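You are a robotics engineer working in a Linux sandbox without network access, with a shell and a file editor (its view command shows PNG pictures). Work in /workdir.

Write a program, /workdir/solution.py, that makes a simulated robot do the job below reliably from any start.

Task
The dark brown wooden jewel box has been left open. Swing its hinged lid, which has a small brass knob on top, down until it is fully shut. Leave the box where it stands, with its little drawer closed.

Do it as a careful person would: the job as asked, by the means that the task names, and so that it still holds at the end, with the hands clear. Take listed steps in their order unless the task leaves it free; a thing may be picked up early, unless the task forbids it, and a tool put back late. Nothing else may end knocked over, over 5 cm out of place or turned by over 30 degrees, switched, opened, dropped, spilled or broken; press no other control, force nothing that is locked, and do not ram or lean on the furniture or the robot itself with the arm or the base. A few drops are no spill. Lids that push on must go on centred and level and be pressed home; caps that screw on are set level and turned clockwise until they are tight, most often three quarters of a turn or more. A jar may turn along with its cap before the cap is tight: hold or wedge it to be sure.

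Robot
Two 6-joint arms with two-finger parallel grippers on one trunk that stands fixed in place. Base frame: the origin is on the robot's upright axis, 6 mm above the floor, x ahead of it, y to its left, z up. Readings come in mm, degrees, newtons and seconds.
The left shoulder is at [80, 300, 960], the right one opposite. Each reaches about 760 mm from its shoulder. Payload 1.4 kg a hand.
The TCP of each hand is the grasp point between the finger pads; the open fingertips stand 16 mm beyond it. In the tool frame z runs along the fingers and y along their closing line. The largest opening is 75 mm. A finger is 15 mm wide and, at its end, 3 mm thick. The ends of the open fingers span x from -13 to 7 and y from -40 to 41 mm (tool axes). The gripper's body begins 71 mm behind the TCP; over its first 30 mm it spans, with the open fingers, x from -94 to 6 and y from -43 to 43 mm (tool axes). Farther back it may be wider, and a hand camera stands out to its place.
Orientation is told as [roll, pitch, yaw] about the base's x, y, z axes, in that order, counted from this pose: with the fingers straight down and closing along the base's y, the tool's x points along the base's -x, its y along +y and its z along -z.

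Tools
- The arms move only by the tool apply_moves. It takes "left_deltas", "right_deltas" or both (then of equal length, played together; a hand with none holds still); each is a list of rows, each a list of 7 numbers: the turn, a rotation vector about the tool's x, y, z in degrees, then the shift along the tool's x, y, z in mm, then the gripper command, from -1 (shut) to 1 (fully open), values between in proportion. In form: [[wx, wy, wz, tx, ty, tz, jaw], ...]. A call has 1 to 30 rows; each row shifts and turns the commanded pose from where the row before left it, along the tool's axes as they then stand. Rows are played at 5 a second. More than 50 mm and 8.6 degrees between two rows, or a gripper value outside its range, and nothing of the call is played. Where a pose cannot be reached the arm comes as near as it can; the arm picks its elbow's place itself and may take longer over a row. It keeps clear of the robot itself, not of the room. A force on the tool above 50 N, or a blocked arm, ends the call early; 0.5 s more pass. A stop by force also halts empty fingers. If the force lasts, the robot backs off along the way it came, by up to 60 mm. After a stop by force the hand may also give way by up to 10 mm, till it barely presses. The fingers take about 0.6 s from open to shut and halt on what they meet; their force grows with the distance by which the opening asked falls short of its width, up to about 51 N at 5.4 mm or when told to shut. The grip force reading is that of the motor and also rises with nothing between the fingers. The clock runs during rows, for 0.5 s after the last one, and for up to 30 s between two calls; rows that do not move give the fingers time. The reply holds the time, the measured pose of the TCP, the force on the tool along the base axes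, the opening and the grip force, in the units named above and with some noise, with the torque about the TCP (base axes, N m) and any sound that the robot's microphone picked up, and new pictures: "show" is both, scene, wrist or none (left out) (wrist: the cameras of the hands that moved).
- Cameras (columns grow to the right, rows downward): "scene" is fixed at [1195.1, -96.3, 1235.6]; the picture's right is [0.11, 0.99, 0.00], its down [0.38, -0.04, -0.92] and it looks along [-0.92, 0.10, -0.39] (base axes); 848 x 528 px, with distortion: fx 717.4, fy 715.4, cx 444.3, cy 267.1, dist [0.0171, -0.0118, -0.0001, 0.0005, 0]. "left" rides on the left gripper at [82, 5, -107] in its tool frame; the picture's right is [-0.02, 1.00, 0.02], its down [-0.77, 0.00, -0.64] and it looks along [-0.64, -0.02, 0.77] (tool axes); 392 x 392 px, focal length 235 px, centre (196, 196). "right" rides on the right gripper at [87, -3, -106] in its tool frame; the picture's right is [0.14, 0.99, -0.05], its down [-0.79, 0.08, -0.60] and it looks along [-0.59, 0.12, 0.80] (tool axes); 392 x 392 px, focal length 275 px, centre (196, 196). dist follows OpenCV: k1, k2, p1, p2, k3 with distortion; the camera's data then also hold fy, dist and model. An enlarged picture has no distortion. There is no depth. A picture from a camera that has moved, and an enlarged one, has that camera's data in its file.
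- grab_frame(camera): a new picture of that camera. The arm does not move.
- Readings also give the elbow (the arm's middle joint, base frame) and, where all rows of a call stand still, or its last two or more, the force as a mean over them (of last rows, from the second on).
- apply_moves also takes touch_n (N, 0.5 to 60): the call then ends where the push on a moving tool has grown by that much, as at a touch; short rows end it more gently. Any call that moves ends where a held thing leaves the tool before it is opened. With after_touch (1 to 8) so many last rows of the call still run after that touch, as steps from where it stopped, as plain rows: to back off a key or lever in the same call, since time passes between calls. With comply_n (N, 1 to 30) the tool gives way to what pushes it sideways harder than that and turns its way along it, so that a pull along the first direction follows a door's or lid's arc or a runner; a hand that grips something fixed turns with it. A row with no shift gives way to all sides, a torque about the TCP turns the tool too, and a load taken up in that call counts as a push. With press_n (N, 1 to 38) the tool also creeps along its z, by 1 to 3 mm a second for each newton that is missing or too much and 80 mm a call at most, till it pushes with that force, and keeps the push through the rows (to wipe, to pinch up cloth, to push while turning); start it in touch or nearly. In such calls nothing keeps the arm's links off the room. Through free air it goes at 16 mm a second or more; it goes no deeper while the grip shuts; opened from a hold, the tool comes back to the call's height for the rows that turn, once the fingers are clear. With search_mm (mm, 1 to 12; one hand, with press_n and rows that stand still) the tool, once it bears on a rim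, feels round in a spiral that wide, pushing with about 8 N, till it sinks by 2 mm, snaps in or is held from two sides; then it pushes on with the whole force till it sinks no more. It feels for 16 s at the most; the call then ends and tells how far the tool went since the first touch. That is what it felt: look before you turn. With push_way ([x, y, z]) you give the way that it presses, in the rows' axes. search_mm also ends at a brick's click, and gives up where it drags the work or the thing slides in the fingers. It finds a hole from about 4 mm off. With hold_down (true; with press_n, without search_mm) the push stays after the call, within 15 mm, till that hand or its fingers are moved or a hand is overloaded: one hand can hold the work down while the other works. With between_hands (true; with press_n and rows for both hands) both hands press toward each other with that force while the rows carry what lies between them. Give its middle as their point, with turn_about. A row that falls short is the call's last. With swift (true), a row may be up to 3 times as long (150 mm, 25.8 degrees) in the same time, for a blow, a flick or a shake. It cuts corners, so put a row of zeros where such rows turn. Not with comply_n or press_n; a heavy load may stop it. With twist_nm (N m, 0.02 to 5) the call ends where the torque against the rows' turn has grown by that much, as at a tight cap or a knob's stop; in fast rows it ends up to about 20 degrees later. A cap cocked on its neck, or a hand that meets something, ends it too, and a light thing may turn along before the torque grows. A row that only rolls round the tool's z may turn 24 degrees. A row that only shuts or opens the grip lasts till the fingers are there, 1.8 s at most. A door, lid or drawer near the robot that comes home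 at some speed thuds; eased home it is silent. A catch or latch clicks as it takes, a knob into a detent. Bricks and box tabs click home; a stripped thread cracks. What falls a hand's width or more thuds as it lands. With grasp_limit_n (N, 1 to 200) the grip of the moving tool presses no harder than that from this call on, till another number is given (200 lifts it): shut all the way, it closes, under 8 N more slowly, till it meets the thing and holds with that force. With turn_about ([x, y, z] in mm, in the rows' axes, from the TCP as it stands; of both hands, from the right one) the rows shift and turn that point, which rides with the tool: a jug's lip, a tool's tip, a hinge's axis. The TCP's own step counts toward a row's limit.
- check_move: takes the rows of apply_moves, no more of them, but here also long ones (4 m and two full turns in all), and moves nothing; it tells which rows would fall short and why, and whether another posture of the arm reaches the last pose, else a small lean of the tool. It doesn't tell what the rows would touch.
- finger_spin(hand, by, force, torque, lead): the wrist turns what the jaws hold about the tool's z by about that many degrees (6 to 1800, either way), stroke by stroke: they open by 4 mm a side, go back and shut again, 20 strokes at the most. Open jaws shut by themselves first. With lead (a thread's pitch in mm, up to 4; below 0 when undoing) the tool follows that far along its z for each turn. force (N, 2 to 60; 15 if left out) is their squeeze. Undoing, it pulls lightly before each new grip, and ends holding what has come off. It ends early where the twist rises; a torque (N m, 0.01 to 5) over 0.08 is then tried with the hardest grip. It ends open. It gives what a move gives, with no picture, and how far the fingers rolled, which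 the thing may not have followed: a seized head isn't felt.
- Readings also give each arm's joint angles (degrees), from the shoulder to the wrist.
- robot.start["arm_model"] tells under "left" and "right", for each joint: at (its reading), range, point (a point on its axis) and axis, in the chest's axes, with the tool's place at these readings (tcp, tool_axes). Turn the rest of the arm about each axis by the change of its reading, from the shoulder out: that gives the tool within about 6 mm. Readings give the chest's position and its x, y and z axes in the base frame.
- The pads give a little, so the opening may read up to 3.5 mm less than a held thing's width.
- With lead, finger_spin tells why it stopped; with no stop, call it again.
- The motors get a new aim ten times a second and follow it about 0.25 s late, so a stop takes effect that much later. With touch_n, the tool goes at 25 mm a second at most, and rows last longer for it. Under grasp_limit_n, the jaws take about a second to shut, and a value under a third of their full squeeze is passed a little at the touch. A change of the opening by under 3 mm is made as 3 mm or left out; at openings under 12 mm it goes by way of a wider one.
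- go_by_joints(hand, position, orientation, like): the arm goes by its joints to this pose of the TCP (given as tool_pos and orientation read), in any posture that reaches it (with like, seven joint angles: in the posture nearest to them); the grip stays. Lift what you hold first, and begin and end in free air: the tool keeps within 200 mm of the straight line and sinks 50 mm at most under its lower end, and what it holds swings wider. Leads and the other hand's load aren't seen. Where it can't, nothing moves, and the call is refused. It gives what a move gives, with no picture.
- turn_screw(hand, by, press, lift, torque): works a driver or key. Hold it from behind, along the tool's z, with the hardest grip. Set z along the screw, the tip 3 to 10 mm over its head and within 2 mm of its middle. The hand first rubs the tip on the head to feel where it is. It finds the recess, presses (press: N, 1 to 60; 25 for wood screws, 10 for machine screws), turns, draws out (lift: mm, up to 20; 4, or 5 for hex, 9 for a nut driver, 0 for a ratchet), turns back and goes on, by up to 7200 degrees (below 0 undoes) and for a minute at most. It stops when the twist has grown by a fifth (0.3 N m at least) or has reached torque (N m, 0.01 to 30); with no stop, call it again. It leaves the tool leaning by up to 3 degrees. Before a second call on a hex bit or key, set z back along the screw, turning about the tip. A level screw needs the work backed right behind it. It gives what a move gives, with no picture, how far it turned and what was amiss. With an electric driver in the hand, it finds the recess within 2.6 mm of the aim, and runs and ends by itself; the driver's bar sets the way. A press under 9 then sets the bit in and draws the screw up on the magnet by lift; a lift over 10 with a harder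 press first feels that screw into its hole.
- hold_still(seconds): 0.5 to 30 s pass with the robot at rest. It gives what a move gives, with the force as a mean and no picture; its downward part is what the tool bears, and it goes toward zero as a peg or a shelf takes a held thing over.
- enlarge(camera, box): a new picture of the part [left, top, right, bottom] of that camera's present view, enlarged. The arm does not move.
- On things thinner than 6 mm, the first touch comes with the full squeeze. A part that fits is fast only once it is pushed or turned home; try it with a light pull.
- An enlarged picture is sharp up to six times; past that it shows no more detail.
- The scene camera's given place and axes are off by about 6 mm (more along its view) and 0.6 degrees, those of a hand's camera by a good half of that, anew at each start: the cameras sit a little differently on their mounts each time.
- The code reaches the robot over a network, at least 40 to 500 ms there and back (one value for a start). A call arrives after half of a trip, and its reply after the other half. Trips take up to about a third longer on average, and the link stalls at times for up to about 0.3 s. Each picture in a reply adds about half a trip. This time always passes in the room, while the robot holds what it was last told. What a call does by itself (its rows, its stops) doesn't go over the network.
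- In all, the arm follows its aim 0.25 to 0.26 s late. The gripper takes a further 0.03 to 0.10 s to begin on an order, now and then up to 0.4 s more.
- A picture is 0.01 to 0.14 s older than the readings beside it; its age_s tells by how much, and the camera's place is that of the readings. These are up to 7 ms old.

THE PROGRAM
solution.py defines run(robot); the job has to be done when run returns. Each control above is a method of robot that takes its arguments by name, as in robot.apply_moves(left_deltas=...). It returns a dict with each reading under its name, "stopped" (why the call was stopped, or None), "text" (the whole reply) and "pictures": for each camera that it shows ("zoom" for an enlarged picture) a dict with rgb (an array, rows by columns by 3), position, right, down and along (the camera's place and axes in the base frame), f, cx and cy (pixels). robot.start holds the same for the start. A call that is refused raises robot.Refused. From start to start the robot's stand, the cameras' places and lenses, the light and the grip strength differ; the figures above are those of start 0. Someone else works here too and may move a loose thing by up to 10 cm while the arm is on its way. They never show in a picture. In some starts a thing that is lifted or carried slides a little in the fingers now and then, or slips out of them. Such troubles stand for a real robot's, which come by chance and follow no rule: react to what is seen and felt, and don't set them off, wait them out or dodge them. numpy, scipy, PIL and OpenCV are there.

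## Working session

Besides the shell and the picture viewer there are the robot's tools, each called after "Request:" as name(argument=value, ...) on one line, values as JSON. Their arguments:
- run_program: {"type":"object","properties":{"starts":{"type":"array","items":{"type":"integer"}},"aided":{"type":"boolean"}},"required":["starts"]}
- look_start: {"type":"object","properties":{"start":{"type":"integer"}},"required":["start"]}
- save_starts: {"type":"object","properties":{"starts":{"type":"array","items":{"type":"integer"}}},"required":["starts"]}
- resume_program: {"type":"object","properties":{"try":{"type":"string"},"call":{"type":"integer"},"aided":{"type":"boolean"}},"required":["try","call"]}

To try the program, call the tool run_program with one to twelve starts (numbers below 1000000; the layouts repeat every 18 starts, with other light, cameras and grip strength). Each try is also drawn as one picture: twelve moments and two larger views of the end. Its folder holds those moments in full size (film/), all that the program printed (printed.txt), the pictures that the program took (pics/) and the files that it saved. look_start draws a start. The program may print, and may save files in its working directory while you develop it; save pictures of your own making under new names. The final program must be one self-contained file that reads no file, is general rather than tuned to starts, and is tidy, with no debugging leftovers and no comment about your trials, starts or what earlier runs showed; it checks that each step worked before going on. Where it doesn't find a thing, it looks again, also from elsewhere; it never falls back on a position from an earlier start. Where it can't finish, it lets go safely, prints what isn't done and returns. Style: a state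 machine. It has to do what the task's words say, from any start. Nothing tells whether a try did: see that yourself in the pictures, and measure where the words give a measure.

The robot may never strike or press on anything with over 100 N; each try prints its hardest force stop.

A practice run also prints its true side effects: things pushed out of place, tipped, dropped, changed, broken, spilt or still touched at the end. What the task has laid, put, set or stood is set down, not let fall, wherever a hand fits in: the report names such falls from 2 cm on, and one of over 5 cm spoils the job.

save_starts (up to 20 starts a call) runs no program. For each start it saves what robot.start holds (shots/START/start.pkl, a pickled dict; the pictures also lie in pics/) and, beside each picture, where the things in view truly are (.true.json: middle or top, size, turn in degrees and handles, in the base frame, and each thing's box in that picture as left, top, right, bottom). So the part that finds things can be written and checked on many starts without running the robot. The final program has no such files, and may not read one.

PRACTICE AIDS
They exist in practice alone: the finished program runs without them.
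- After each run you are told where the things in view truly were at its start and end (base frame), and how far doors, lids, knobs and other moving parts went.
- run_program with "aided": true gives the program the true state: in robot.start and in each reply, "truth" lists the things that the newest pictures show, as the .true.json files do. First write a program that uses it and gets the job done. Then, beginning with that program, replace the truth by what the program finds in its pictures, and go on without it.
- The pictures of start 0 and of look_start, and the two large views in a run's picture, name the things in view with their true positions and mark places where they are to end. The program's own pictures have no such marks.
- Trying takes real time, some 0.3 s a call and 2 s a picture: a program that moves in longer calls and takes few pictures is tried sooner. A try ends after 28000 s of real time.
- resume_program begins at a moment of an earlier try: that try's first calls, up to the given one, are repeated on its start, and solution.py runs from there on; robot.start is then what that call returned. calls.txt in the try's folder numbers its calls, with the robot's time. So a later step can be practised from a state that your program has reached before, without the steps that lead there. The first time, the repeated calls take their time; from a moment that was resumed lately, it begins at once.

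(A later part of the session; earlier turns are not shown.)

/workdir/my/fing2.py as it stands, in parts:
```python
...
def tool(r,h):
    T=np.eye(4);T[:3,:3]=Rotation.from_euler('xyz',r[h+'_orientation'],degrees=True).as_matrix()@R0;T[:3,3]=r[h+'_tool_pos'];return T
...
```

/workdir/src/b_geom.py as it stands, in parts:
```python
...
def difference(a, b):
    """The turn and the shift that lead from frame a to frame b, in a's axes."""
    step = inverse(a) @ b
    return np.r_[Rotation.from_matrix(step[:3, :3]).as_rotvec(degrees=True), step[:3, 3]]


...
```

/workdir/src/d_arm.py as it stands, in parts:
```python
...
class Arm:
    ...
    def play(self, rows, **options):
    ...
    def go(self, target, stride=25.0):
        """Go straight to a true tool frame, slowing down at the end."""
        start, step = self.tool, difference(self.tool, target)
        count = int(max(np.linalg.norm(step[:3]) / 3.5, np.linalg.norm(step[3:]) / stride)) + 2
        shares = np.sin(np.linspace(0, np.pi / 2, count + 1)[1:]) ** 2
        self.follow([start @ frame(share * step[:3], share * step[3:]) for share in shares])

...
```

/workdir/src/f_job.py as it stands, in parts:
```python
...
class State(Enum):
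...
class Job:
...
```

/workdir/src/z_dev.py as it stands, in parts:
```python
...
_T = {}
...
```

```bash
cd /workdir && cat src/d_arm.py src/e_plan.py src/f_job.py src/z_dev.py my/build.sh my/show.py my/lib.py
```

```text
# ---------------------------------------------------------------- the arm

class Blocked(Exception):
    """A move was refused or cut short."""


class Chain:
    """The kinematics of one arm's six turning joints."""

    ELBOW, WRIST_SWING = 2, 4

    def __init__(self, start, side):
        model = start["arm_model"][side]
        used = np.linalg.norm(model["axis"], axis=1) > 0.5
        self.home, self.points, self.axes, self.limits = (
            np.array(model[key], float)[used] for key in ("at", "point", "axis", "range"))
        self.chest = frame_of_axes(start["chest axes"], start["chest position"])
        self.home_tool = inverse(self.chest) @ tool_reading(start, side)
        upper, fore = unit(np.diff(self.points[1:4], axis=0))
        self.straight = self.home[self.ELBOW] - np.degrees(np.arccos(upper @ fore))
        self.limits += [2, -2]
        self.limits[self.ELBOW, 0] = self.straight + 8

    def links(self, joints):
        link = self.chest
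        for turn, point, axis in zip(joints - self.home, self.points, self.axes):
            link = link @ frame(turn * axis, point) @ frame(shift=-point)
            yield link

    def tool(self, joints):
        return list(self.links(joints))[-1] @ self.home_tool

    def solve(self, target, joints):
        """The joint angles that come nearest to a tool frame, and whether they reach it."""
        for _ in range(40):
            links = list(self.links(joints))
            tool = links[-1] @ self.home_tool
            miss = difference(tool, target) * [2, 2, 2, 1, 1, 1]
            if np.linalg.norm(miss) < 0.02:
                break
            rates = []
            for link, point, axis in zip(inverse(tool) @ links, self.points, self.axes):
                axis = link[:3, :3] @ axis
                rates.append(np.r_[2 * axis, np.radians(np.cross(carry(link, point), axis))])
            rates = np.array(rates)
            pull = rates @ miss
            rates[np.clip(joints + 1e-3 * np.sign(pull), *self.limits.T) == joints] = 0
            step = np.linalg.solve(rates @ rates.T + 0.01 * np.eye(6), rates @ miss)
            joints = np.clip(joints + step / max(1, np.abs(step).max() / 15), *self.limits.T)
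        return joints, np.linalg.norm(miss) < 0.5

    def at_ease(self, target):
        """Whether a tool frame is reached with the elbow bent and the wrist not swung far aside."""
        joints, reached = self.solve(target, self.home)
        swing = joints[self.WRIST_SWING] - self.limits[self.WRIST_SWING].mean()
        return reached and joints[self.ELBOW] > self.straight + 20 and abs(swing) < 40


def tool_reading(reply, side):
    turn = (Rotation.from_euler("xyz", reply[f"{side}_orientation"], degrees=True)
            * Rotation.from_euler("y", 180, degrees=True))
    return frame(turn.as_rotvec(degrees=True), reply[f"{side}_tool_pos"])


def corrected(tool, error):
    """A tool frame turned about its origin and shifted, both in base axes."""
    result = frame(error[:3]) @ tool
    result[:3, 3] = tool[:3, 3] + error[3:]
    return result


class Arm:
    """One arm. It makes up for its joints' friction and for what its readings are off by."""

    def __init__(self, robot, side):
        self.robot, self.side = robot, side
        self.chain = Chain(robot.start, side)
        self.joints = self.ordered = self.chain.home
        self.lag = {1: USUAL_LAG.copy(), -1: -USUAL_LAG}
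        self.error = np.zeros(6)
        self.jaw = 1.0
        self.take_readings(robot.start)
        self.mount = inverse(self.reading) @ View(robot.start["pictures"][side]).camera
        self.calibrated = False

    def take_readings(self, reply):
        self.reading = tool_reading(reply, self.side)
        self.joints = self.chain.solve(self.reading, self.ordered)[0]
        self.opening = reply[f"{self.side}_opening"]

    @property
    def tool(self):
        """Where the tool truly is, as far as is known."""
        return corrected(self.reading, self.error)

    def at_ease(self, target):
        return self.chain.at_ease(corrected(target, -self.error))

    def play(self, rows, **options):
        try:
            reply = self.robot.apply_moves(**{f"{self.side}_deltas": rows}, **options)
        except self.robot.Refused as refusal:
            raise Blocked(str(refusal)) from refusal
        self.take_readings(reply)
        if reply["stopped"]:
            self.ordered = self.joints
            raise Blocked(reply["stopped"])

    def set_opening(self, opening, **options):
        self.jaw = 2 * opening / FULL_OPENING - 1
        self.play([[0.0] * 6 + [self.jaw]] * 3, **options)

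    def follow(self, targets):
        """Pass through true tool frames, one a row, ordering each joint ahead by its lag."""
        wanted, lead = self.joints, self.ordered - self.joints
        anchor, way, orders = self.joints, np.zeros(6), []
        for target in targets:
            wanted = self.chain.solve(corrected(target, -self.error), wanted)[0]
            moved = np.abs(wanted - anchor) > 0.15
            way, anchor = np.where(moved, np.sign(wanted - anchor), way), np.where(moved, wanted, anchor)
            lead = np.select([way > 0, way < 0], [self.lag[1], self.lag[-1]], lead)
            orders.append(wanted + lead)
        before = self.joints
        for first in range(0, len(orders), 28):
            batch = orders[first:first + 28]
            tools = [self.chain.tool(joints) for joints in (self.ordered, *batch, batch[-1])]
            self.play([[*difference(a, b).tolist(), self.jaw] for a, b in zip(tools, tools[1:])])
            self.ordered = batch[-1]
        for sign, lag in self.lag.items():
            telling = (way == sign) & (sign * (self.joints - before) > 0.3)
            seen = np.clip(self.ordered - self.joints, -3, 3)
            lag += 0.6 * telling * (seen - lag)

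    def go(self, target, stride=25.0):
        """Go straight to a true tool frame, slowing down at the end."""
        start, step = self.tool, difference(self.tool, target)
        count = int(max(np.linalg.norm(step[:3]) / 3.5, np.linalg.norm(step[3:]) / stride)) + 2
        shares = np.sin(np.linspace(0, np.pi / 2, count + 1)[1:]) ** 2
        self.follow([start @ frame(share * step[:3], share * step[3:]) for share in shares])

    def settle(self, target, tolerance=1.5):
        """Go slowly to a true tool frame and correct what is left over."""
        for _ in range(4):
            if np.linalg.norm(difference(self.tool, target)[3:]) < tolerance:
                break
            self.go(target, stride=5.0)

    def hide_in(self, view, camera):
        """Mask the hand in a view whose camera has the given frame in the tool's."""
        view.hide(corners(PALM), camera)
        for side in (1, -1):
            view.hide((FINGER_HULL + [0, self.opening / 2, 0]) * [1, side, 1], camera)

    def look(self):
        """A new view from the hand's camera, which is calibrated on the way if it isn't yet."""
        view = View(self.robot.grab_frame(camera=self.side)["pictures"][self.side])
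        if not self.calibrated and self.opening > 0.9 * FULL_OPENING:
            mount = fit_mount(view, self.mount, self.opening)
            if mount is not None:
                self.mount, self.calibrated = mount, True
        view.camera = self.tool @ self.mount
        self.hide_in(view, self.mount)
        return view

    def sight(self, box, spread, sweep=0):
        """Fit the readings' error (six values) and the lid's angle to a new view of the box.
        sweep widens the search to cameras that are turned that much."""
        view = self.look()
        outline = box_outline(view, lambda v: (box.at(v[6]), corrected(self.reading, v[:6]) @ self.mount))
        guess = np.r_[self.error, box.angle]
        turns = {(a * sweep, b * sweep) for a in (-1, 0, 1) for b in (-1, 0, 1)}
        fits = [fit_outline(view, view.wood_traits, outline, guess, np.repeat(spread, [3, 3, 1]),
                            (24, 16, 10, 6, 3, 3), guess + np.r_[view.camera[:3, :2] @ turn, 0, 0, 0, 0])
                for turn in turns]
        return max(fits, key=lambda fit: fit.share * fit.count)


# ---------------------------------------------------------------- planning

class Hold(namedtuple("Hold", "spot pad bearing shut_dive open_dive open_angle")):
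    """How the hand rides on the lid: the point pad of the tool stays at the lid's point spot.

    The fingers point along bearing in the lid's plane and slope towards it by a dive that goes
    from open_dive to shut_dive, so a held knob only turns about the jaws' closing line.
    """

    def tool(self, box, steeper=0.0, back=0.0, off=0.0):
        """The tool's frame; back is a step along the camera's line of sight, off one off the lid."""
        dive = np.interp(box.angle, [0, max(1, self.open_angle)], [self.shut_dive, self.open_dive])
        return (box.lid @ frame((0, 0, self.bearing), self.spot + [0, 0, off])
                @ frame((0, 90 + dive + steeper, 0)) @ frame(shift=back * TO_CAMERA - self.pad))


def plan_hold(arm, box, spot, pad_for):
    """The steepest hold that the arm can keep from the lid's present angle till shut, or None."""
    shut = box.at(0)
    outward = spot - carry(inverse(shut.lid) @ arm.chain.chest, arm.chain.points[0])
    bearing = np.degrees(np.arctan2(outward[1], outward[0]))
    for open_dive in range(90, 15, -5):
        hold = Hold(spot, pad_for(open_dive), bearing, open_dive, open_dive, box.angle)
        if arm.at_ease(hold.tool(box)):
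            break
    else:
        return None
    for shut_dive in (35, 30, 25, 21, 18, 15, 12):
        hold = hold._replace(shut_dive=shut_dive)
        if arm.at_ease(hold.tool(shut)):
            return hold
    return None


def plan_pinch(arm, box):
    """A hold on the knob, nearer the fingers' ends the more squarely they point at the lid."""
    return plan_hold(arm, box, KNOB, lambda dive: np.array([-1, 0, np.interp(dive, [45, 90], [4, 7])]))


# ---------------------------------------------------------------- the job

class State(Enum):
    FIND = auto()
    PLAN = auto()
    APPROACH = auto()
    AIM = auto()
    PINCH = auto()
    SWING = auto()
    RELEASE = auto()
    CHECK = auto()
    END = auto()


class Job:
    def __init__(self, robot):
        self.robot = robot
        self.arms = [Arm(robot, side) for side in ("left", "right")]

    def scene(self):
        return View(self.robot.grab_frame(camera="scene")["pictures"]["scene"])

    def sight(self, spread, sweep=0):
        fit = self.arm.sight(self.box, spread, sweep)
        self.arm.error, self.box = fit.values[:6], self.box.at(fit.values[6])

    def find(self):
        self.box = find_box(self.scene())
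        return State.PLAN

    def plan(self):
        plans = [(arm, plan_pinch(arm, self.box)) for arm in self.arms]
        self.arm, self.hold = max((p for p in plans if p[1]), key=lambda p: p[1].shut_dive + 0.2 * p[1].open_dive)
        return State.APPROACH

    def approach(self):
        arm = self.arm
        arm.look()
        arm.go(frame(shift=(0, 0, max(0, self.box.z + 140 - arm.tool[2, 3]))) @ arm.tool)
        arm.go(self.hold.tool(self.box, 20, 80, 50))
        self.sight((4, 15, 1), 5)
        return State.AIM

    def aim(self):
        arm = self.arm
        self.hold = plan_pinch(arm, self.box) or self.hold
        print(arm.side, self.hold)
        arm.set_opening(38)
        arm.go(self.hold.tool(self.box, off=40))
        self.sight((2, 5, 0.5))
        for off in (15, 0):
            arm.settle(self.hold.tool(self.box, off=off))
            self.sight((0.5, 3, 0.5))
        arm.settle(self.hold.tool(self.box))
        return State.PINCH

    def pinch(self):
        self.arm.set_opening(0, grasp_limit_n=8)
        self.arm.set_opening(0)
        self.arm.look()
        return State.SWING

    def swing(self):
        arm = self.arm
        angles = np.arange(self.box.angle - 1, -4, -2.0)
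        for part in np.array_split(angles, 7):
            arm.follow([self.hold.tool(self.box.at(a)) for a in part])
            self.box = self.box.at(part[-1])
            arm.sight(self.box, (2, 5, 3))
        return State.RELEASE

    def release(self):
        self.box = self.box.at(0)
        self.arm.set_opening(38)
        self.arm.go(self.hold.tool(self.box, off=40, back=15), 8)
        self.arm.go(self.hold.tool(self.box, 35, 140, 80))
        return State.CHECK

    def check(self):
        self.sight((3, 8, 5))
        return State.END


def run(robot):
    job, state = Job(robot), State.FIND
    while state is not State.END:
        state = getattr(job, state.name.lower())()


# ======== practice-only logging
import pickle
np.set_printoptions(suppress=True, linewidth=200, precision=1)
_LOG = []
_T = {}
def _truth(r):
    for t in r.get('truth') or []:
        if 'lid of the jewel' in t['name']:
            f = np.cross([0, 0, 1], t['axis'])
            b = Box(*t['pivot'], np.degrees(np.arctan2(f[1], f[0])), t['now'])
            _T.setdefault('first', b.at(0)); _T['now'] = b
            return np.array(b) - _T['first']
class _Spy:
    def __init__(self, robot):
        self._r = robot; self.start = robot.start; self.Refused = robot.Refused; _truth(robot.start)
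    def __getattr__(self, name):
        def call(**kw):
            r = getattr(self._r, name)(**kw)
            _T['last'] = r; _T['d'] = _truth(r)
            if r.get('heard'): print('  HEARD', r['heard'])
            if r.get('stopped'): print('  STOPPED', r['stopped'])
            extra = [k for k in r if not k.startswith(('left', 'right', 'chest')) and k not in ('stopped', 'text', 't', 'truth', 'pictures', 'heard')]
            if extra and name == 'apply_moves': print('  NOTE', [(k, r[k]) for k in extra])
            return r
        return call
_follow, _sight, _open, _run = Arm.follow, Arm.sight, Arm.set_opening, run
def _f(self, targets, *a, **k):
    _follow(self, targets, *a, **k); r = _T['last']
    print(f"  move t={r['t']} n={len(targets)} left-over", difference(self.tool, targets[-1]), 'F', r[self.side + '_contact_force'], 'op', self.opening, 'true', _T['d'])
def _s(self, box, *a, **k):
    before = self.error.copy(); fit = _sight(self, box, *a, **k)
    b = box.at(fit.values[6]); tool = corrected(self.reading, fit.values[:6])
    print('  sight', fit.values, f'share {fit.share:.2f} n {fit.count} knob in tool', carry(inverse(tool), b.knob))
    _LOG.append(dict(pic=_T['last']['pictures'][self.side], box=tuple(box), values=fit.values, before=before, reading=self.reading, mount=self.mount, opening=self.opening, side=self.side, true=tuple(_T.get('now', ())), args=(a, k), state=_T.get('state')))
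    return fit
def _o(self, opening, **k):
    _open(self, opening, **k); print('  jaws', opening, self.opening, _T['last'][self.side + '_grasp_force'], 'true', _T['d'])
Arm.follow, Arm.sight, Arm.set_opening = _f, _s, _o
def _wrap(name):
    f = getattr(Job, name)
    def g(self):
        _T['state'] = name
        print(name.upper(), np.array(getattr(self, 'box', None) or ()))
        return f(self)
    setattr(Job, name, g)
for _st in State:
    if hasattr(Job, _st.name.lower()): _wrap(_st.name.lower())
def run(robot):
    try: _run(_Spy(robot))
    finally:
        pickle.dump(_LOG, open('log.pkl', 'wb'))
        print('\n' * 2500)
#!/bin/sh
cd /workdir
if [ "$1" = dev ]; then cat src/[a-f]_*.py src/z_dev.py $2 > solution.py; else cat src/[a-f]_*.py > solution.py; fi
python3 -c "import runpy; runpy.run_path('solution.py')"
from lib import *
import sys,types
ims=[]
for run_ in sys.argv[1:]:
  run_,*sel=run_.split(':')
  L=pickle.load(open(glob.glob(f'/workdir/runs/{run_}*/log.pkl')[0],'rb'))
  for i,e in enumerate(L):
    if sel and str(i) not in sel[0].split(',') and str(i-len(L)) not in sel[0].split(','): continue
    v=View(e['pic']);Arm.hide_in(types.SimpleNamespace(opening=e['opening']),v,e['mount'])
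    im=draw(v,Box(*e['box']).at(e['values'][6]),corrected(e['reading'],e['values'][:6])@e['mount'])
    cv2.putText(im,f"{run_} {i} {e['state']}",(3,385),0,.5,(0,255,255));ims.append(im)
while len(ims)%4: ims.append(0*ims[0])
cv2.imwrite('/workdir/my/v1.png',np.vstack([np.hstack(ims[i:i+4]) for i in range(0,len(ims),4)]))
import glob
exec(''.join(open(f).read() for f in sorted(glob.glob('/workdir/src/[a-f]_*.py'))))
import pickle,json
def load(s):
    d=pickle.load(open(f'/workdir/shots/{s}/start.pkl','rb'))
    t=[t for t in json.load(open(f'/workdir/shots/{s}/pics/000_scene.true.json'))['things'] if 'lid of the jewel' in t['name']][0]
    return d,truebox(t)
def truebox(t):
    f=np.cross([0,0,1],t['axis']);return Box(*t['pivot'],np.degrees(np.arctan2(f[1],f[0])),t['now'])
def draw(view,box,camera=None,k=1,gamma=.8):
    camera=view.camera if camera is None else camera
    im=cv2.resize((255*(np.clip(view.colour-4,0,255)/255)**gamma).astype(np.uint8),None,fx=k,fy=k,interpolation=cv2.INTER_CUBIC)[...,::-1].copy()
    p,o,l=box.outline(camera[:3,3]);px=view.project(box.place(p,l),camera);c=view.sample(view.clear,px)>.99
    for q,cc in zip(px,c): cv2.circle(im,tuple(np.clip(((q+.5)*k-.5)*16,-1e6,1e6).astype(int).tolist()),14,(0,255,0) if cc else (0,0,255),-1,cv2.LINE_AA,4)
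    q=view.project(box.knob,camera);r=7*view.focal[0]/carry(inverse(camera),box.knob)[2]
    cv2.circle(im,tuple((((q+.5)*k-.5)*16).astype(int).tolist()),int(abs(r)*k*16),(255,255,0),1,cv2.LINE_AA,4)
    return im
STARTS=sorted(int(p.split('/')[-2]) for p in glob.glob('/workdir/shots/*/start.pkl'))
np.set_printoptions(suppress=True,linewidth=200,precision=1)
```

```bash
cd /workdir && grep -v '^$' runs/009_start0/printed.txt | cut -c1-220; echo; grep -v '^$' runs/009_start14/printed.txt | cut -c1-220; ls runs/009_start0 runs/009_start0/film
```

```text
FIND []
PLAN [679.6  65.1 831.3 -42.2  80. ]
APPROACH [679.6  65.1 831.3 -42.2  80. ]
  move t=3.7 n=5 left-over [-0.   0.4 -0.1 -0.3 -0.3  3.4] F [-0.5, -1.1, -1.2] op 74.9 true [ 0.  0.  0.  0. 80.]
  move t=8.8 n=21 left-over [ 0.2 -0.6  0.1 -6.4 -2.3 -1.2] F [1.9, 0.5, 1.9] op 74.9 true [ 0.  0.  0.  0. 80.]
  sight [ 2.8 -1.5  0.2  3.7 -0.6  3.3 79.2] share 1.00 n 124 knob in tool [-70.7  -4.5 115.5]
AIM [679.6  65.1 831.3 -42.2  79.2]
left Hold(spot=array([95.,  0., 23.]), pad=array([-1.,  0.,  7.]), bearing=np.float64(18.827104523793984), shut_dive=18, open_dive=90, open_angle=np.float64(79.24878699954108))
  jaws 38 38.0 0.0 true [ 0.  0.  0.  0. 80.]
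  move t=13.4 n=7 left-over [-0.3 -0.  -0.4  1.1  1.1 -0.3] F [-4.9, 1.8, 1.2] op 38.0 true [ 0.  0.  0.  0. 80.]
  sight [ 2.2 -1.4  0.4  4.2 -1.7  2.9 79.3] share 0.99 n 79 knob in tool [-0.   1.7 45.6]
  move t=15.9 n=6 left-over [-0.4 -0.   0.2  0.6  0.4  0.9] F [-5.9, 1.0, 1.5] op 38.0 true [ 0.  0.  0.  0. 80.]
  sight [ 2.3 -1.5  0.4  4.1 -2.1  2.5 79.3] share 1.00 n 67 knob in tool [-0.9  0.8 22.6]
  move t=18.1 n=5 left-over [ 0.  -0.1  0.1 -0.7  0.6  0. ] F [-4.6, 1.4, 1.4] op 38.0 true [ 0.  0.  0.  0. 80.]
  sight [ 2.3 -1.5  0.4  3.9 -2.3  2.3 79.3] share 1.00 n 59 knob in tool [-2.   0.8  7.1]
PINCH [679.6  65.1 831.3 -42.2  79.3]
  jaws 0 13.5 10.0 true [ 0.   0.   0.   0.  79.9]
  jaws 0 13.5 9.5 true [ 0.   0.   0.   0.  79.9]
SWING [679.6  65.1 831.3 -42.2  79.3]
  move t=25.1 n=6 left-over [ 0.2 -0.2  0.3 -1.   0.3 -0.1] F [-6.6, 2.7, 0.8] op 13.5 true [ 0.   0.   0.   0.  69.1]
  sight [ 2.3 -1.3  0.1  3.7 -2.   1.5 68.5] share 0.97 n 61 knob in tool [-2.8 -0.   6.7]
  move t=27.5 n=6 left-over [-0.2 -0.5  0.3  0.8  0.2  1. ] F [-7.6, 2.1, 0.7] op 13.5 true [ 4.  -4.   0.   1.2 60.9]
  sight [ 3.5 -0.  -1.1  0.7  0.   0.8 58.6] share 1.00 n 64 knob in tool [-3.2 -0.   7.3]
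  move t=29.9 n=6 left-over [0.1 0.6 0.  3.5 0.7 0.3] F [-12.0, 4.3, 3.0] op 13.5 true [ 7.  -8.   0.   2.9 50.9]
  sight [ 4.2  0.9 -2.5 -2.3  2.1  0.1 47.7] share 0.97 n 61 knob in tool [-3.6  0.2  8.3]
  move t=32.3 n=6 left-over [-0.1  1.2 -0.2  5.4  0.4 -0. ] F [-6.6, 3.3, 1.8] op 13.5 true [ 7.  -9.   0.   2.9 38.7]
  sight [ 4.   0.8 -2.5 -3.6  2.1 -0.3 35.8] share 0.97 n 59 knob in tool [-3.5  0.3  9.2]
  move t=34.7 n=6 left-over [-0.   1.1 -0.1  7.4 -0.2  0.3] F [-7.6, 3.7, 1.8] op 13.5 true [ 6.  -9.   0.   3.2 26.7]
  sight [ 3.9  0.5 -3.  -4.2  1.8 -0.6 24.1] share 0.98 n 60 knob in tool [-3.4  0.3 10. ]
  move t=37.1 n=6 left-over [ 0.2  0.1 -0.2 -1.4  0.6 -1.8] F [-2.6, 2.9, 0.1] op 13.5 true [-1.  -7.   0.   3.7  7.7]
  sight [ 1.5 -0.2 -0.8  5.6 -1.3  4.3  8.3] share 1.00 n 13 knob in tool [-0.1 -0.8  4.7]
  HEARD thud
  move t=39.8 n=6 left-over [-0.1  0.9  0.1  4.2 -0.   0.4] F [-7.6, 4.2, 4.6] op 13.5 true [ 2.  -8.   0.   2.9 -0. ]
  sight [ 2.3 -1.5  0.4  3.9 -2.3  2.3 -3.7] share 0.00 n 0 knob in tool [ 3.3 -0.   7.4]
RELEASE [679.6  65.1 831.3 -42.2  -3.7]
  jaws 38 38.5 0.0 true [ 2.  -8.   0.   2.9 -0. ]
  move t=43.7 n=6 left-over [ 0.  -0.4  0.  -6.5 -0.7 -1.2] F [15.0, -6.2, -3.0] op 38.5 true [ 2.  -8.   0.   2.9 -0. ]
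  move t=46.8 n=11 left-over [ 0.   2.6 -0.3 -7.2 -0.   7.3] F [-0.5, -0.1, -0.1] op 38.5 true [ 2.  -8.   0.   2.9 -0. ]
CHECK [679.6  65.1 831.3 -42.2   0. ]
  sight [ 2.7 -1.4 -4.9  1.4  8.   2.9 -0.3] share 0.99 n 142 knob in tool [-41.6   5.2 196.5]

FIND []
PLAN [664.3 -22.8 841.6 -45.2  76.8]
APPROACH [664.3 -22.8 841.6 -45.2  76.8]
  move t=6.6 n=5 left-over [-0.   0.3  0.2 -0.2 -0.7  2.3] F [1.5, -0.1, -2.3] op 75.0 true [ 0.   0.   0.   0.  76.8]
  move t=14.3 n=29 left-over [-0.2 -0.2 -0.3 -0.1  0.2 -0.2] F [-3.2, -4.7, 2.8] op 75.0 true [ 0.   0.   0.   0.  76.8]
  sight [-4.   0.  -0.6 -9.3 -5.1  4.8 77.1] share 0.99 n 144 knob in tool [-29.   10.  117.4]
AIM [664.3 -22.8 841.6 -45.2  77.1]
right Hold(spot=array([95.,  0., 23.]), pad=array([-1.,  0.,  4.]), bearing=np.float64(62.60060226131889), shut_dive=30, open_dive=40, open_angle=np.float64(77.1380706518139))
  jaws 38 38.1 0.0 true [ 0.   0.   0.   0.  76.8]
  move t=19.4 n=7 left-over [-0.2 -0.  -0.1  0.7  1.4 -0.5] F [-4.3, -3.2, 2.3] op 38.1 true [ 0.   0.   0.   0.  76.8]
  sight [ -4.8  -1.3  -0.8 -11.   -5.8   7.3  77.1] share 0.92 n 71 knob in tool [31.3  5.3 30. ]
  move t=22.1 n=7 left-over [ 0.3 -0.2  0.5 -0.8 -2.8  0.5] F [-8.3, -6.1, 4.8] op 38.1 true [ 0.   0.   0.   0.  76.8]
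  move t=23.4 n=2 left-over [-0.2 -0.  -0.1  0.3  0.3 -0.2] F [4.8, 5.5, -2.9] op 38.1 true [ 0.   0.   0.   0.  76.8]
  sight [ -4.8  -1.4  -0.8 -11.2  -5.6   6.5  77.1] share 0.90 n 86 knob in tool [10.5 -0.4 13.8]
  move t=25.7 n=5 left-over [-0.2  0.3 -0.2  1.6  1.1  0.1] F [-3.0, -1.8, 2.4] op 38.1 true [ 0.   0.   0.   0.  76.3]
  move t=27.0 n=2 left-over [-0.2  0.3 -0.2  0.5  1.5 -0.9] F [-3.2, -1.4, 1.2] op 38.1 true [ 0.   0.   0.   0.  75.4]
  move t=28.4 n=2 left-over [ 0.2 -0.1  0.  -0.3 -0.5 -0.6] F [-5.3, -5.2, 2.6] op 38.1 true [ 0.   0.   0.   0.  74.5]
  sight [ -4.9  -1.4  -0.9 -11.8  -6.2   7.8  75.1] share 0.93 n 111 knob in tool [1.1 0.4 6. ]
  move t=30.1 n=2 left-over [ 0.4 -0.3  0.5 -4.  -7.   2.9] F [4.7, 5.1, -2.6] op 38.1 true [ 0.   0.   0.   0.  71.5]
  move t=31.7 n=3 left-over [ 0.2 -0.3  0.2 -3.3 -3.6 -0.5] F [-1.6, -0.4, -2.1] op 38.1 true [ 0.   0.   0.   0.  69.8]
  move t=33.0 n=2 left-over [ 0.3 -0.3  0.2 -3.3 -3.8  0.3] F [5.2, 3.6, -2.5] op 38.1 true [ 0.   0.   0.   0.  69.8]
  move t=34.6 n=3 left-over [ 0.3 -0.3  0.2 -3.2 -4.4  1.4] F [4.9, 3.2, -1.9] op 38.1 true [ 0.   0.   0.   0.  69.8]
PINCH [664.3 -22.8 841.6 -45.2  75.1]
  jaws 0 13.6 6.8 true [ 0.   0.   0.   0.  69.8]
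  jaws 0 13.6 7.5 true [ 0.   0.   0.   0.  69.7]
SWING [664.3 -22.8 841.6 -45.2  75.1]
  move t=41.5 n=6 left-over [-1.1 -0.1 -0.2 -4.   2.1  0.8] F [1.9, 1.9, 1.1] op 13.4 true [ 0.  1.  0.  0. 58.]
  sight [ -3.9  -1.9  -0.4 -11.2  -7.8   5.1  57.7] share 0.92 n 133 knob in tool [ 0.1 -0.5 11.8]
  move t=44.0 n=6 left-over [-0.6 -1.1  0.2 -5.1  1.4  0.2] F [1.0, 0.2, -0.2] op 13.4 true [ 0.   1.   0.   0.  44.1]
  sight [ -3.8  -1.9  -0.1 -10.8  -9.1   4.5  44.2] share 0.91 n 148 knob in tool [-0.2 -0.7 12. ]
  move t=46.4 n=6 left-over [ 0.  -1.2  0.4 -6.   0.1 -0.4] F [2.9, 1.0, -0.4] op 13.4 true [ 0.   1.   0.   0.  30.4]
  sight [-4.6 -0.7  3.6 -2.8 -7.5  4.8 31.1] share 0.61 n 121 knob in tool [ 3.  -1.5  4. ]
  move t=48.9 n=6 left-over [ 0.6 -0.9  0.2 -6.5 -1.2  0.9] F [-7.1, -3.8, 0.3] op 13.4 true [ 0.   1.   0.   0.  19.2]
  sight [-5.  -2.3 -2.5 -5.9 -2.3  4.  21.3] share 0.63 n 92 knob in tool [ 1.4 -6.6  5.3]
  move t=51.4 n=6 left-over [ 0.2 -0.8  0.1 -6.  -2.1  0.4] F [-8.4, -1.9, 0.8] op 13.4 true [1.  1.  0.  0.  7.3]
  sight [ -4.3  -2.8  -0.3 -18.8  -7.6   3.7   8.6] share 0.91 n 78 knob in tool [-3.  -5.9 17. ]
  HEARD thud
  move t=53.7 n=5 left-over [ 0.2 -0.7  0.3 -1.8 -2.2  0.3] F [-18.8, -5.7, 1.0] op 13.6 true [ 3.   2.   0.   0.8 -0. ]
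  sight [ -6.5  -4.3  -1.7 -11.4 -11.5   9.4   4.2] share 0.62 n 29 knob in tool [0.3 2.7 7.8]
  move t=56.0 n=5 left-over [ 0.7  2.9  0.3 19.9 -2.7  3. ] F [-7.7, -1.6, 1.7] op 13.6 true [13.   5.   0.   2.8 -0. ]
  sight [-1.4 -1.9 -4.2 -9.1 -2.2  9.6 -0.5] share 0.70 n 66 knob in tool [17.4 -5.8  0.9]
RELEASE [664.3 -22.8 841.6 -45.2  -3.9]
  jaws 38 37.6 0.2 true [14.   5.   0.   2.8 -0. ]
  move t=60.0 n=6 left-over [ 0.6  0.2 -0.1 -1.3 -0.1 -2.1] F [9.2, 2.2, -1.9] op 37.6 true [14.   5.   0.   2.8 -0. ]
  move t=63.5 n=12 left-over [ 0.8 14.7  0.3 -0.7 -1.8 17.3] F [-2.2, 0.3, -1.1] op 37.6 true [14.   5.   0.   2.8 -0. ]
CHECK [664.3 -22.8 841.6 -45.2   0. ]
  sight [ -1.6  -2.1   0.8 -23.7  -1.7   1.5   0.6] share 1.00 n 118 knob in tool [ -8.7 -24.6 212.5]
runs/009_start0:
calls.txt
film
film.png
log.pkl
pics
printed.txt
solution.py

runs/009_start0/film:
00_0s.png
01_0s.png
02_9s.png
03_9s.png
04_16s.png
05_21s.png
06_28s.png
07_35s.png
08_40s.png
09_40s.png
10_47s.png
11_47s.png
```

View /workdir/runs/009_start0/film.png

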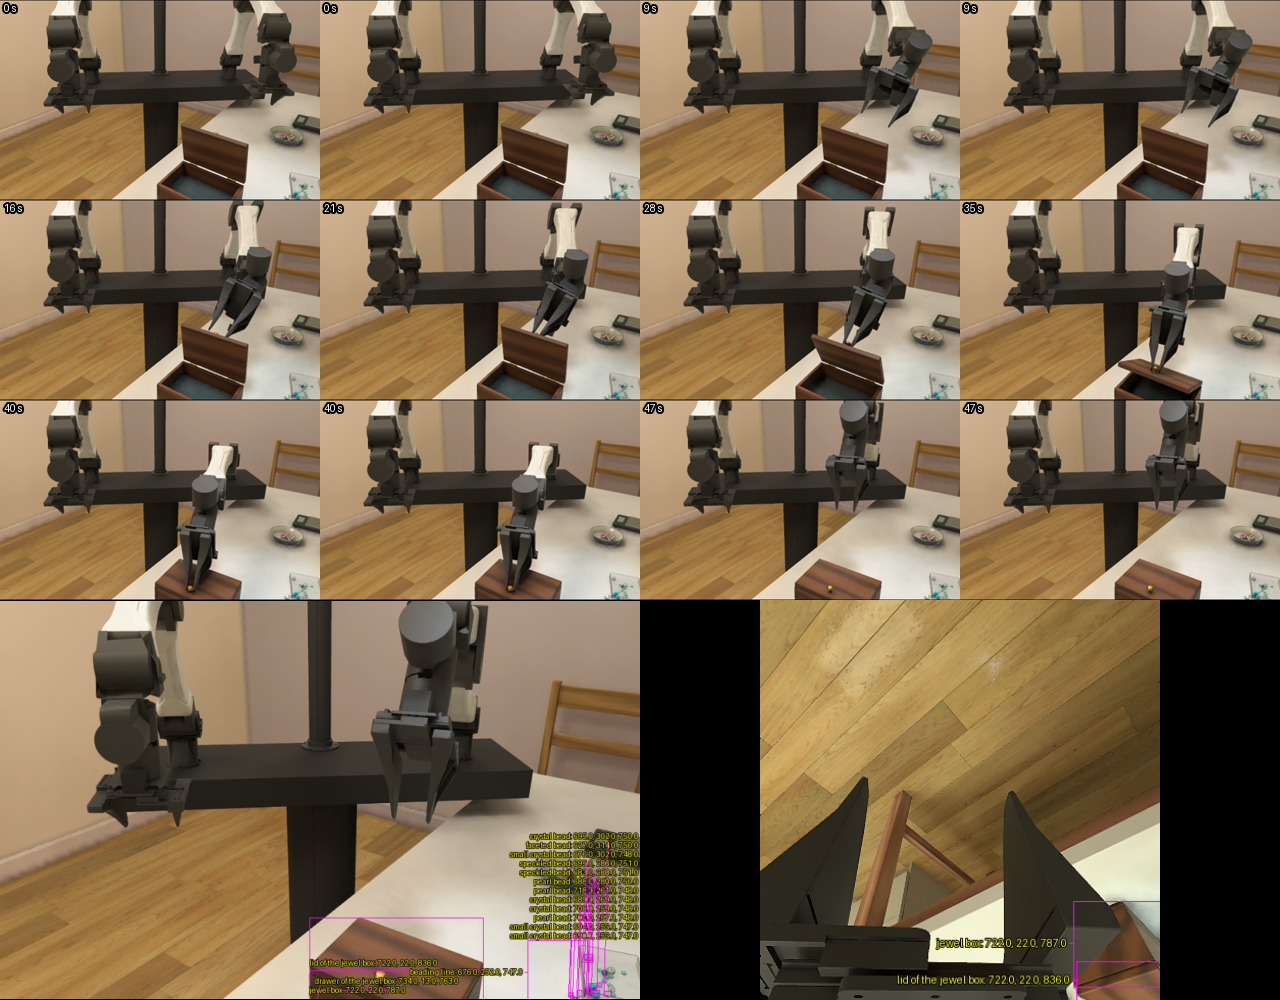

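View /workdir/runs/009_start14/film.png

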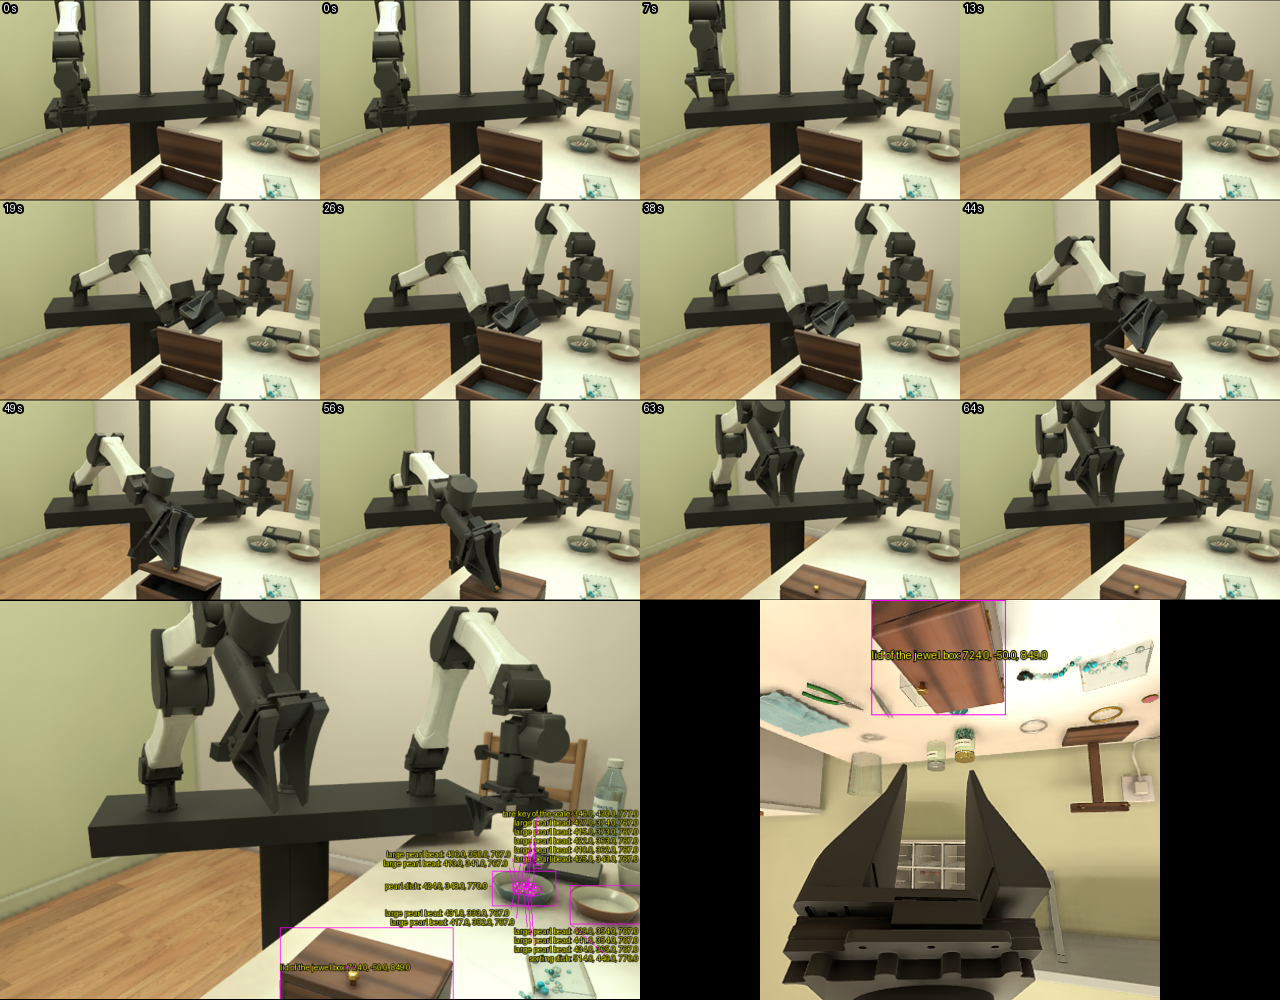

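```bash
cd /workdir/my && python3 show.py 009_start0 009_start14
```

```text
(no output)
```

View /workdir/my/v1.png

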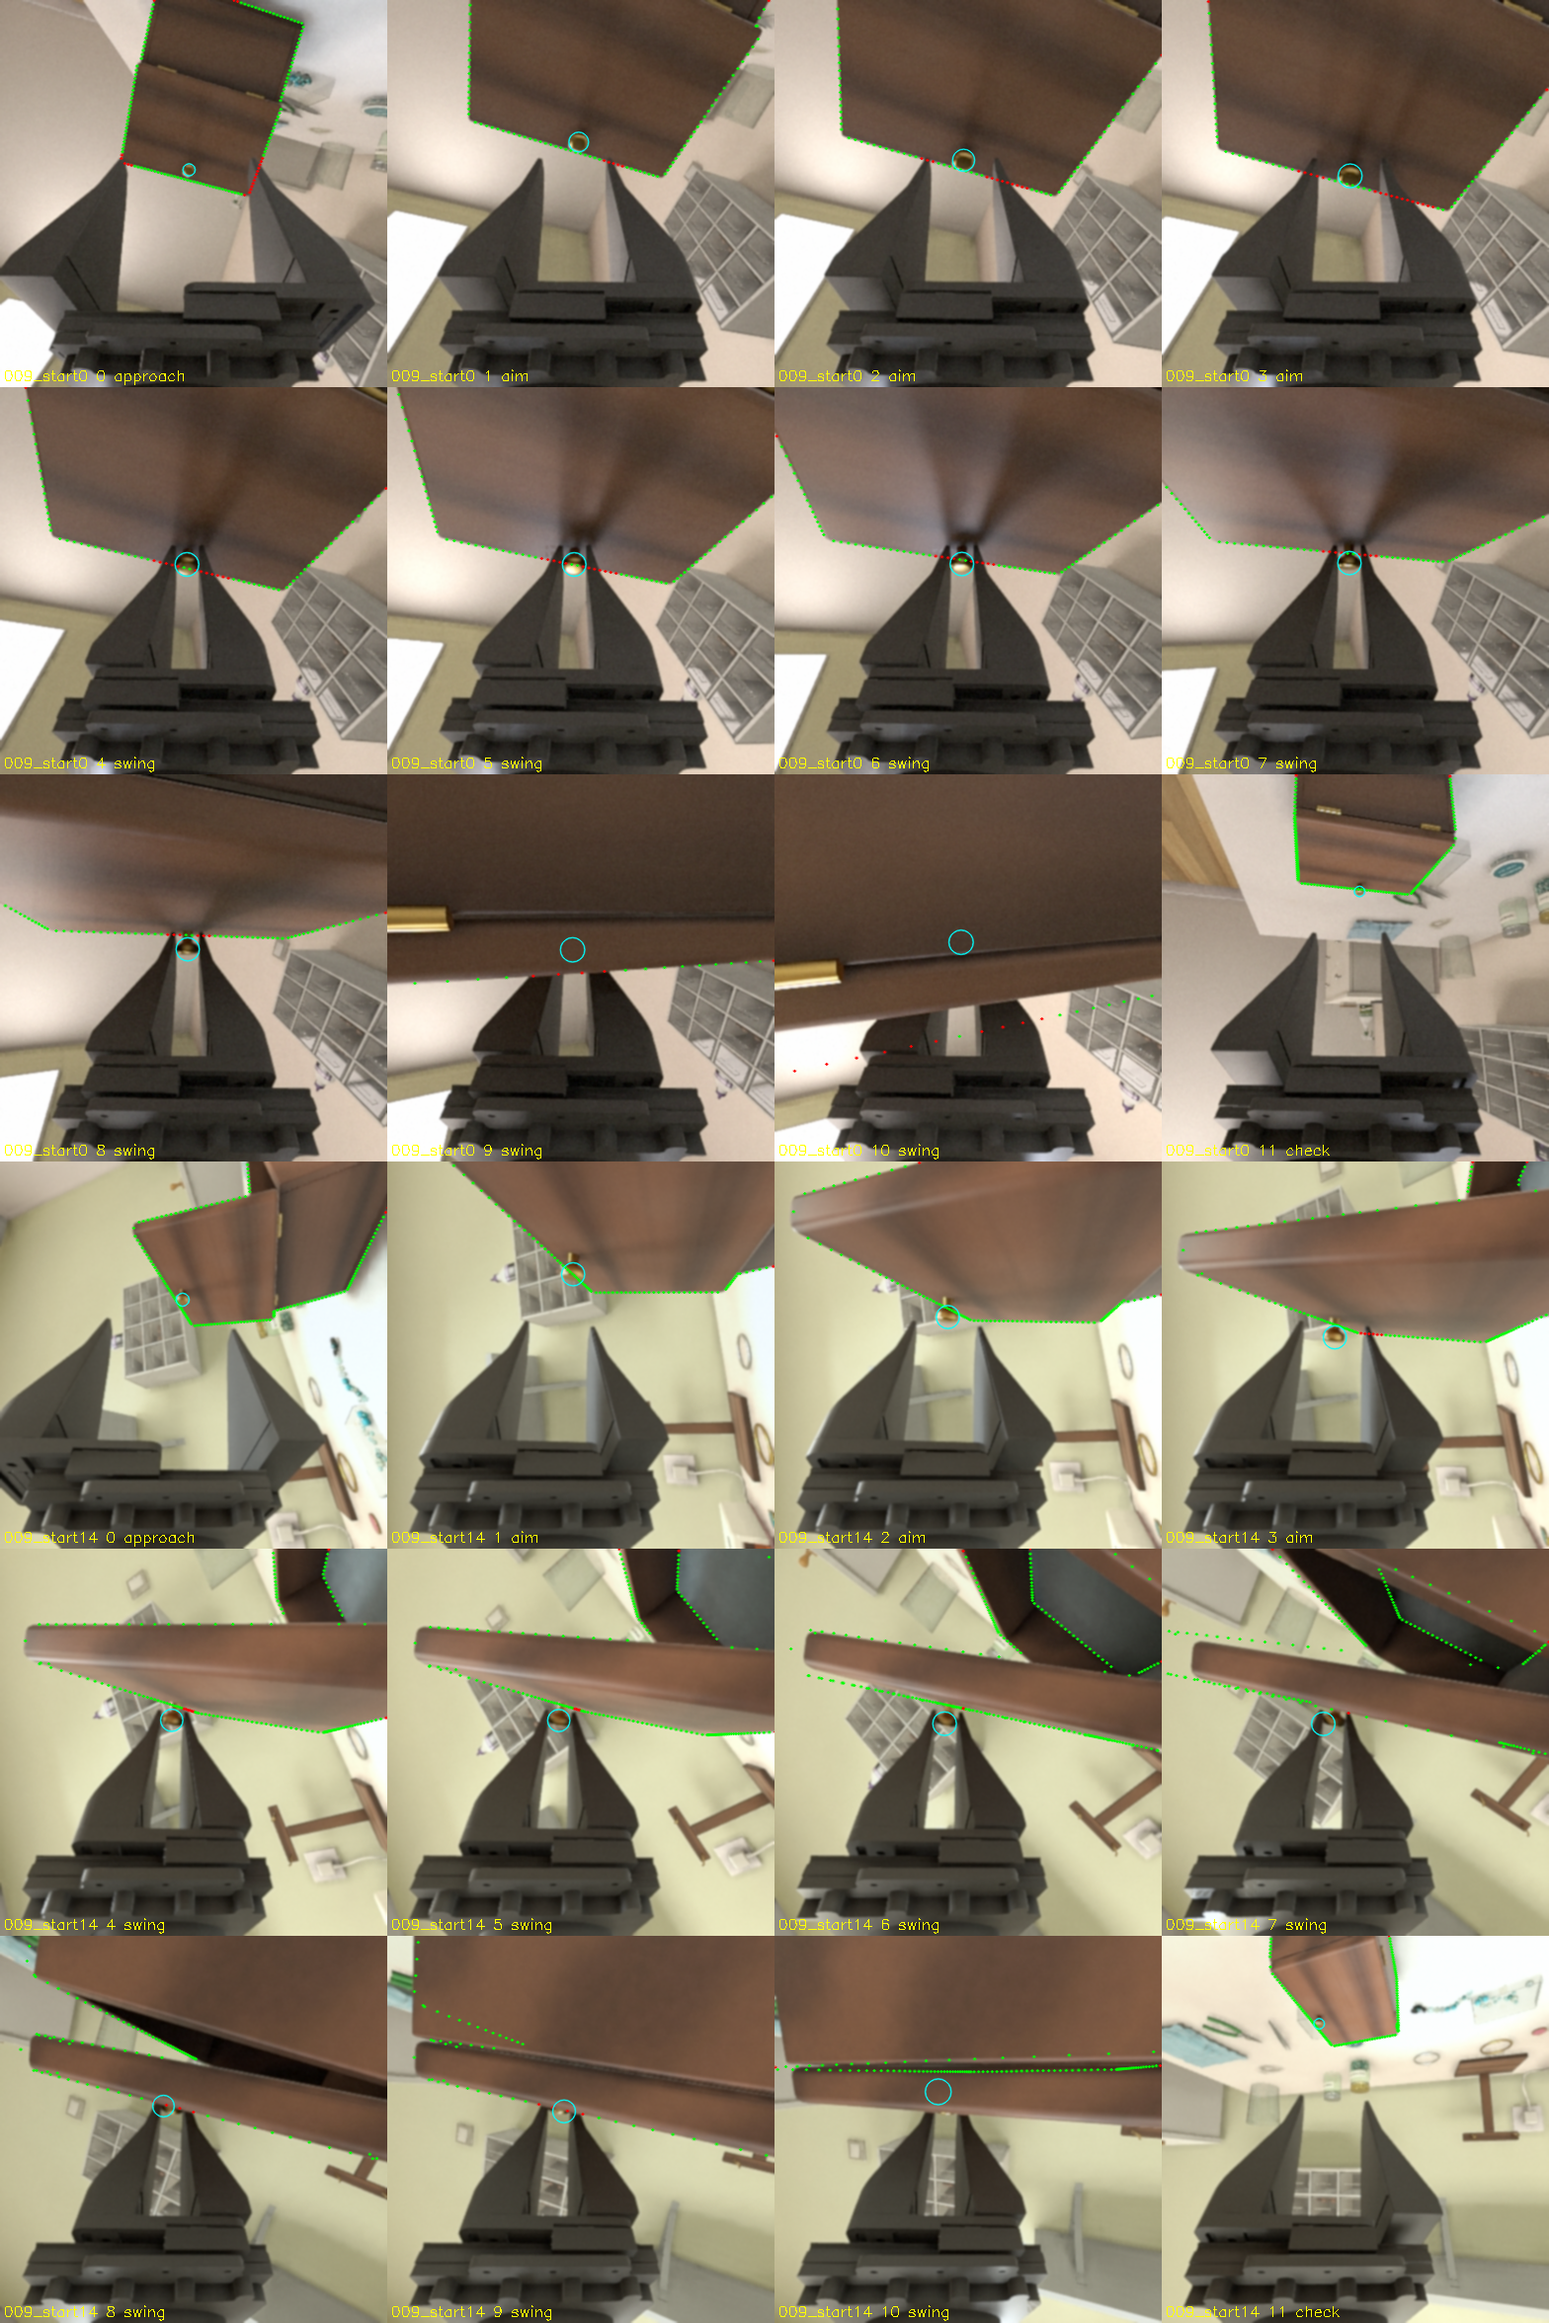

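```bash
cd /workdir && cat > my/exp_lag.py <<'EOF'

def _aim(self):
    arm = self.arm
    np.set_printoptions(precision=2)
    print('learned', arm.lag)
    arm.go(self.hold.tool(self.box, off=60))
    print('learned', arm.lag, arm.joints)
    def step(d, n, rest=1):
        before = arm.joints
        path = [arm.ordered + d * (i + 1) / n for i in range(n)]
        tools = [arm.chain.tool(j) for j in (arm.ordered, *path, *[path[-1]] * rest)]
        arm.play([[*difference(a, b).tolist(), arm.jaw] for a, b in zip(tools, tools[1:])])
        arm.ordered = path[-1]
        print(f'd {d[0]:+.1f} n {n} moved', arm.joints - before, 'lag', arm.ordered - arm.joints, _T['last'][arm.side + '_joint angles'])
    s = np.array([1, 1, -1, 1, 1, 1.0])
    for d, n in [(3, 3), (0, 2), (-4, 4), (0, 2), (4, 4), (-0.5, 1), (-0.5, 1), (-0.5, 1), (-0.5, 1), (-0.5, 1), (-0.5, 1), (-0.2, 1), (-0.2, 1), (-0.2, 1), (2, 1), (0.2, 1), (0.2, 1), (0.2, 1), (0.2, 1), (-2, 1), (-2, 10)]:
        step(d * s, n)
    return State.END
Job.aim = _aim
EOF
sh my/build.sh dev my/exp_lag.py
```

```text
(no output)
```

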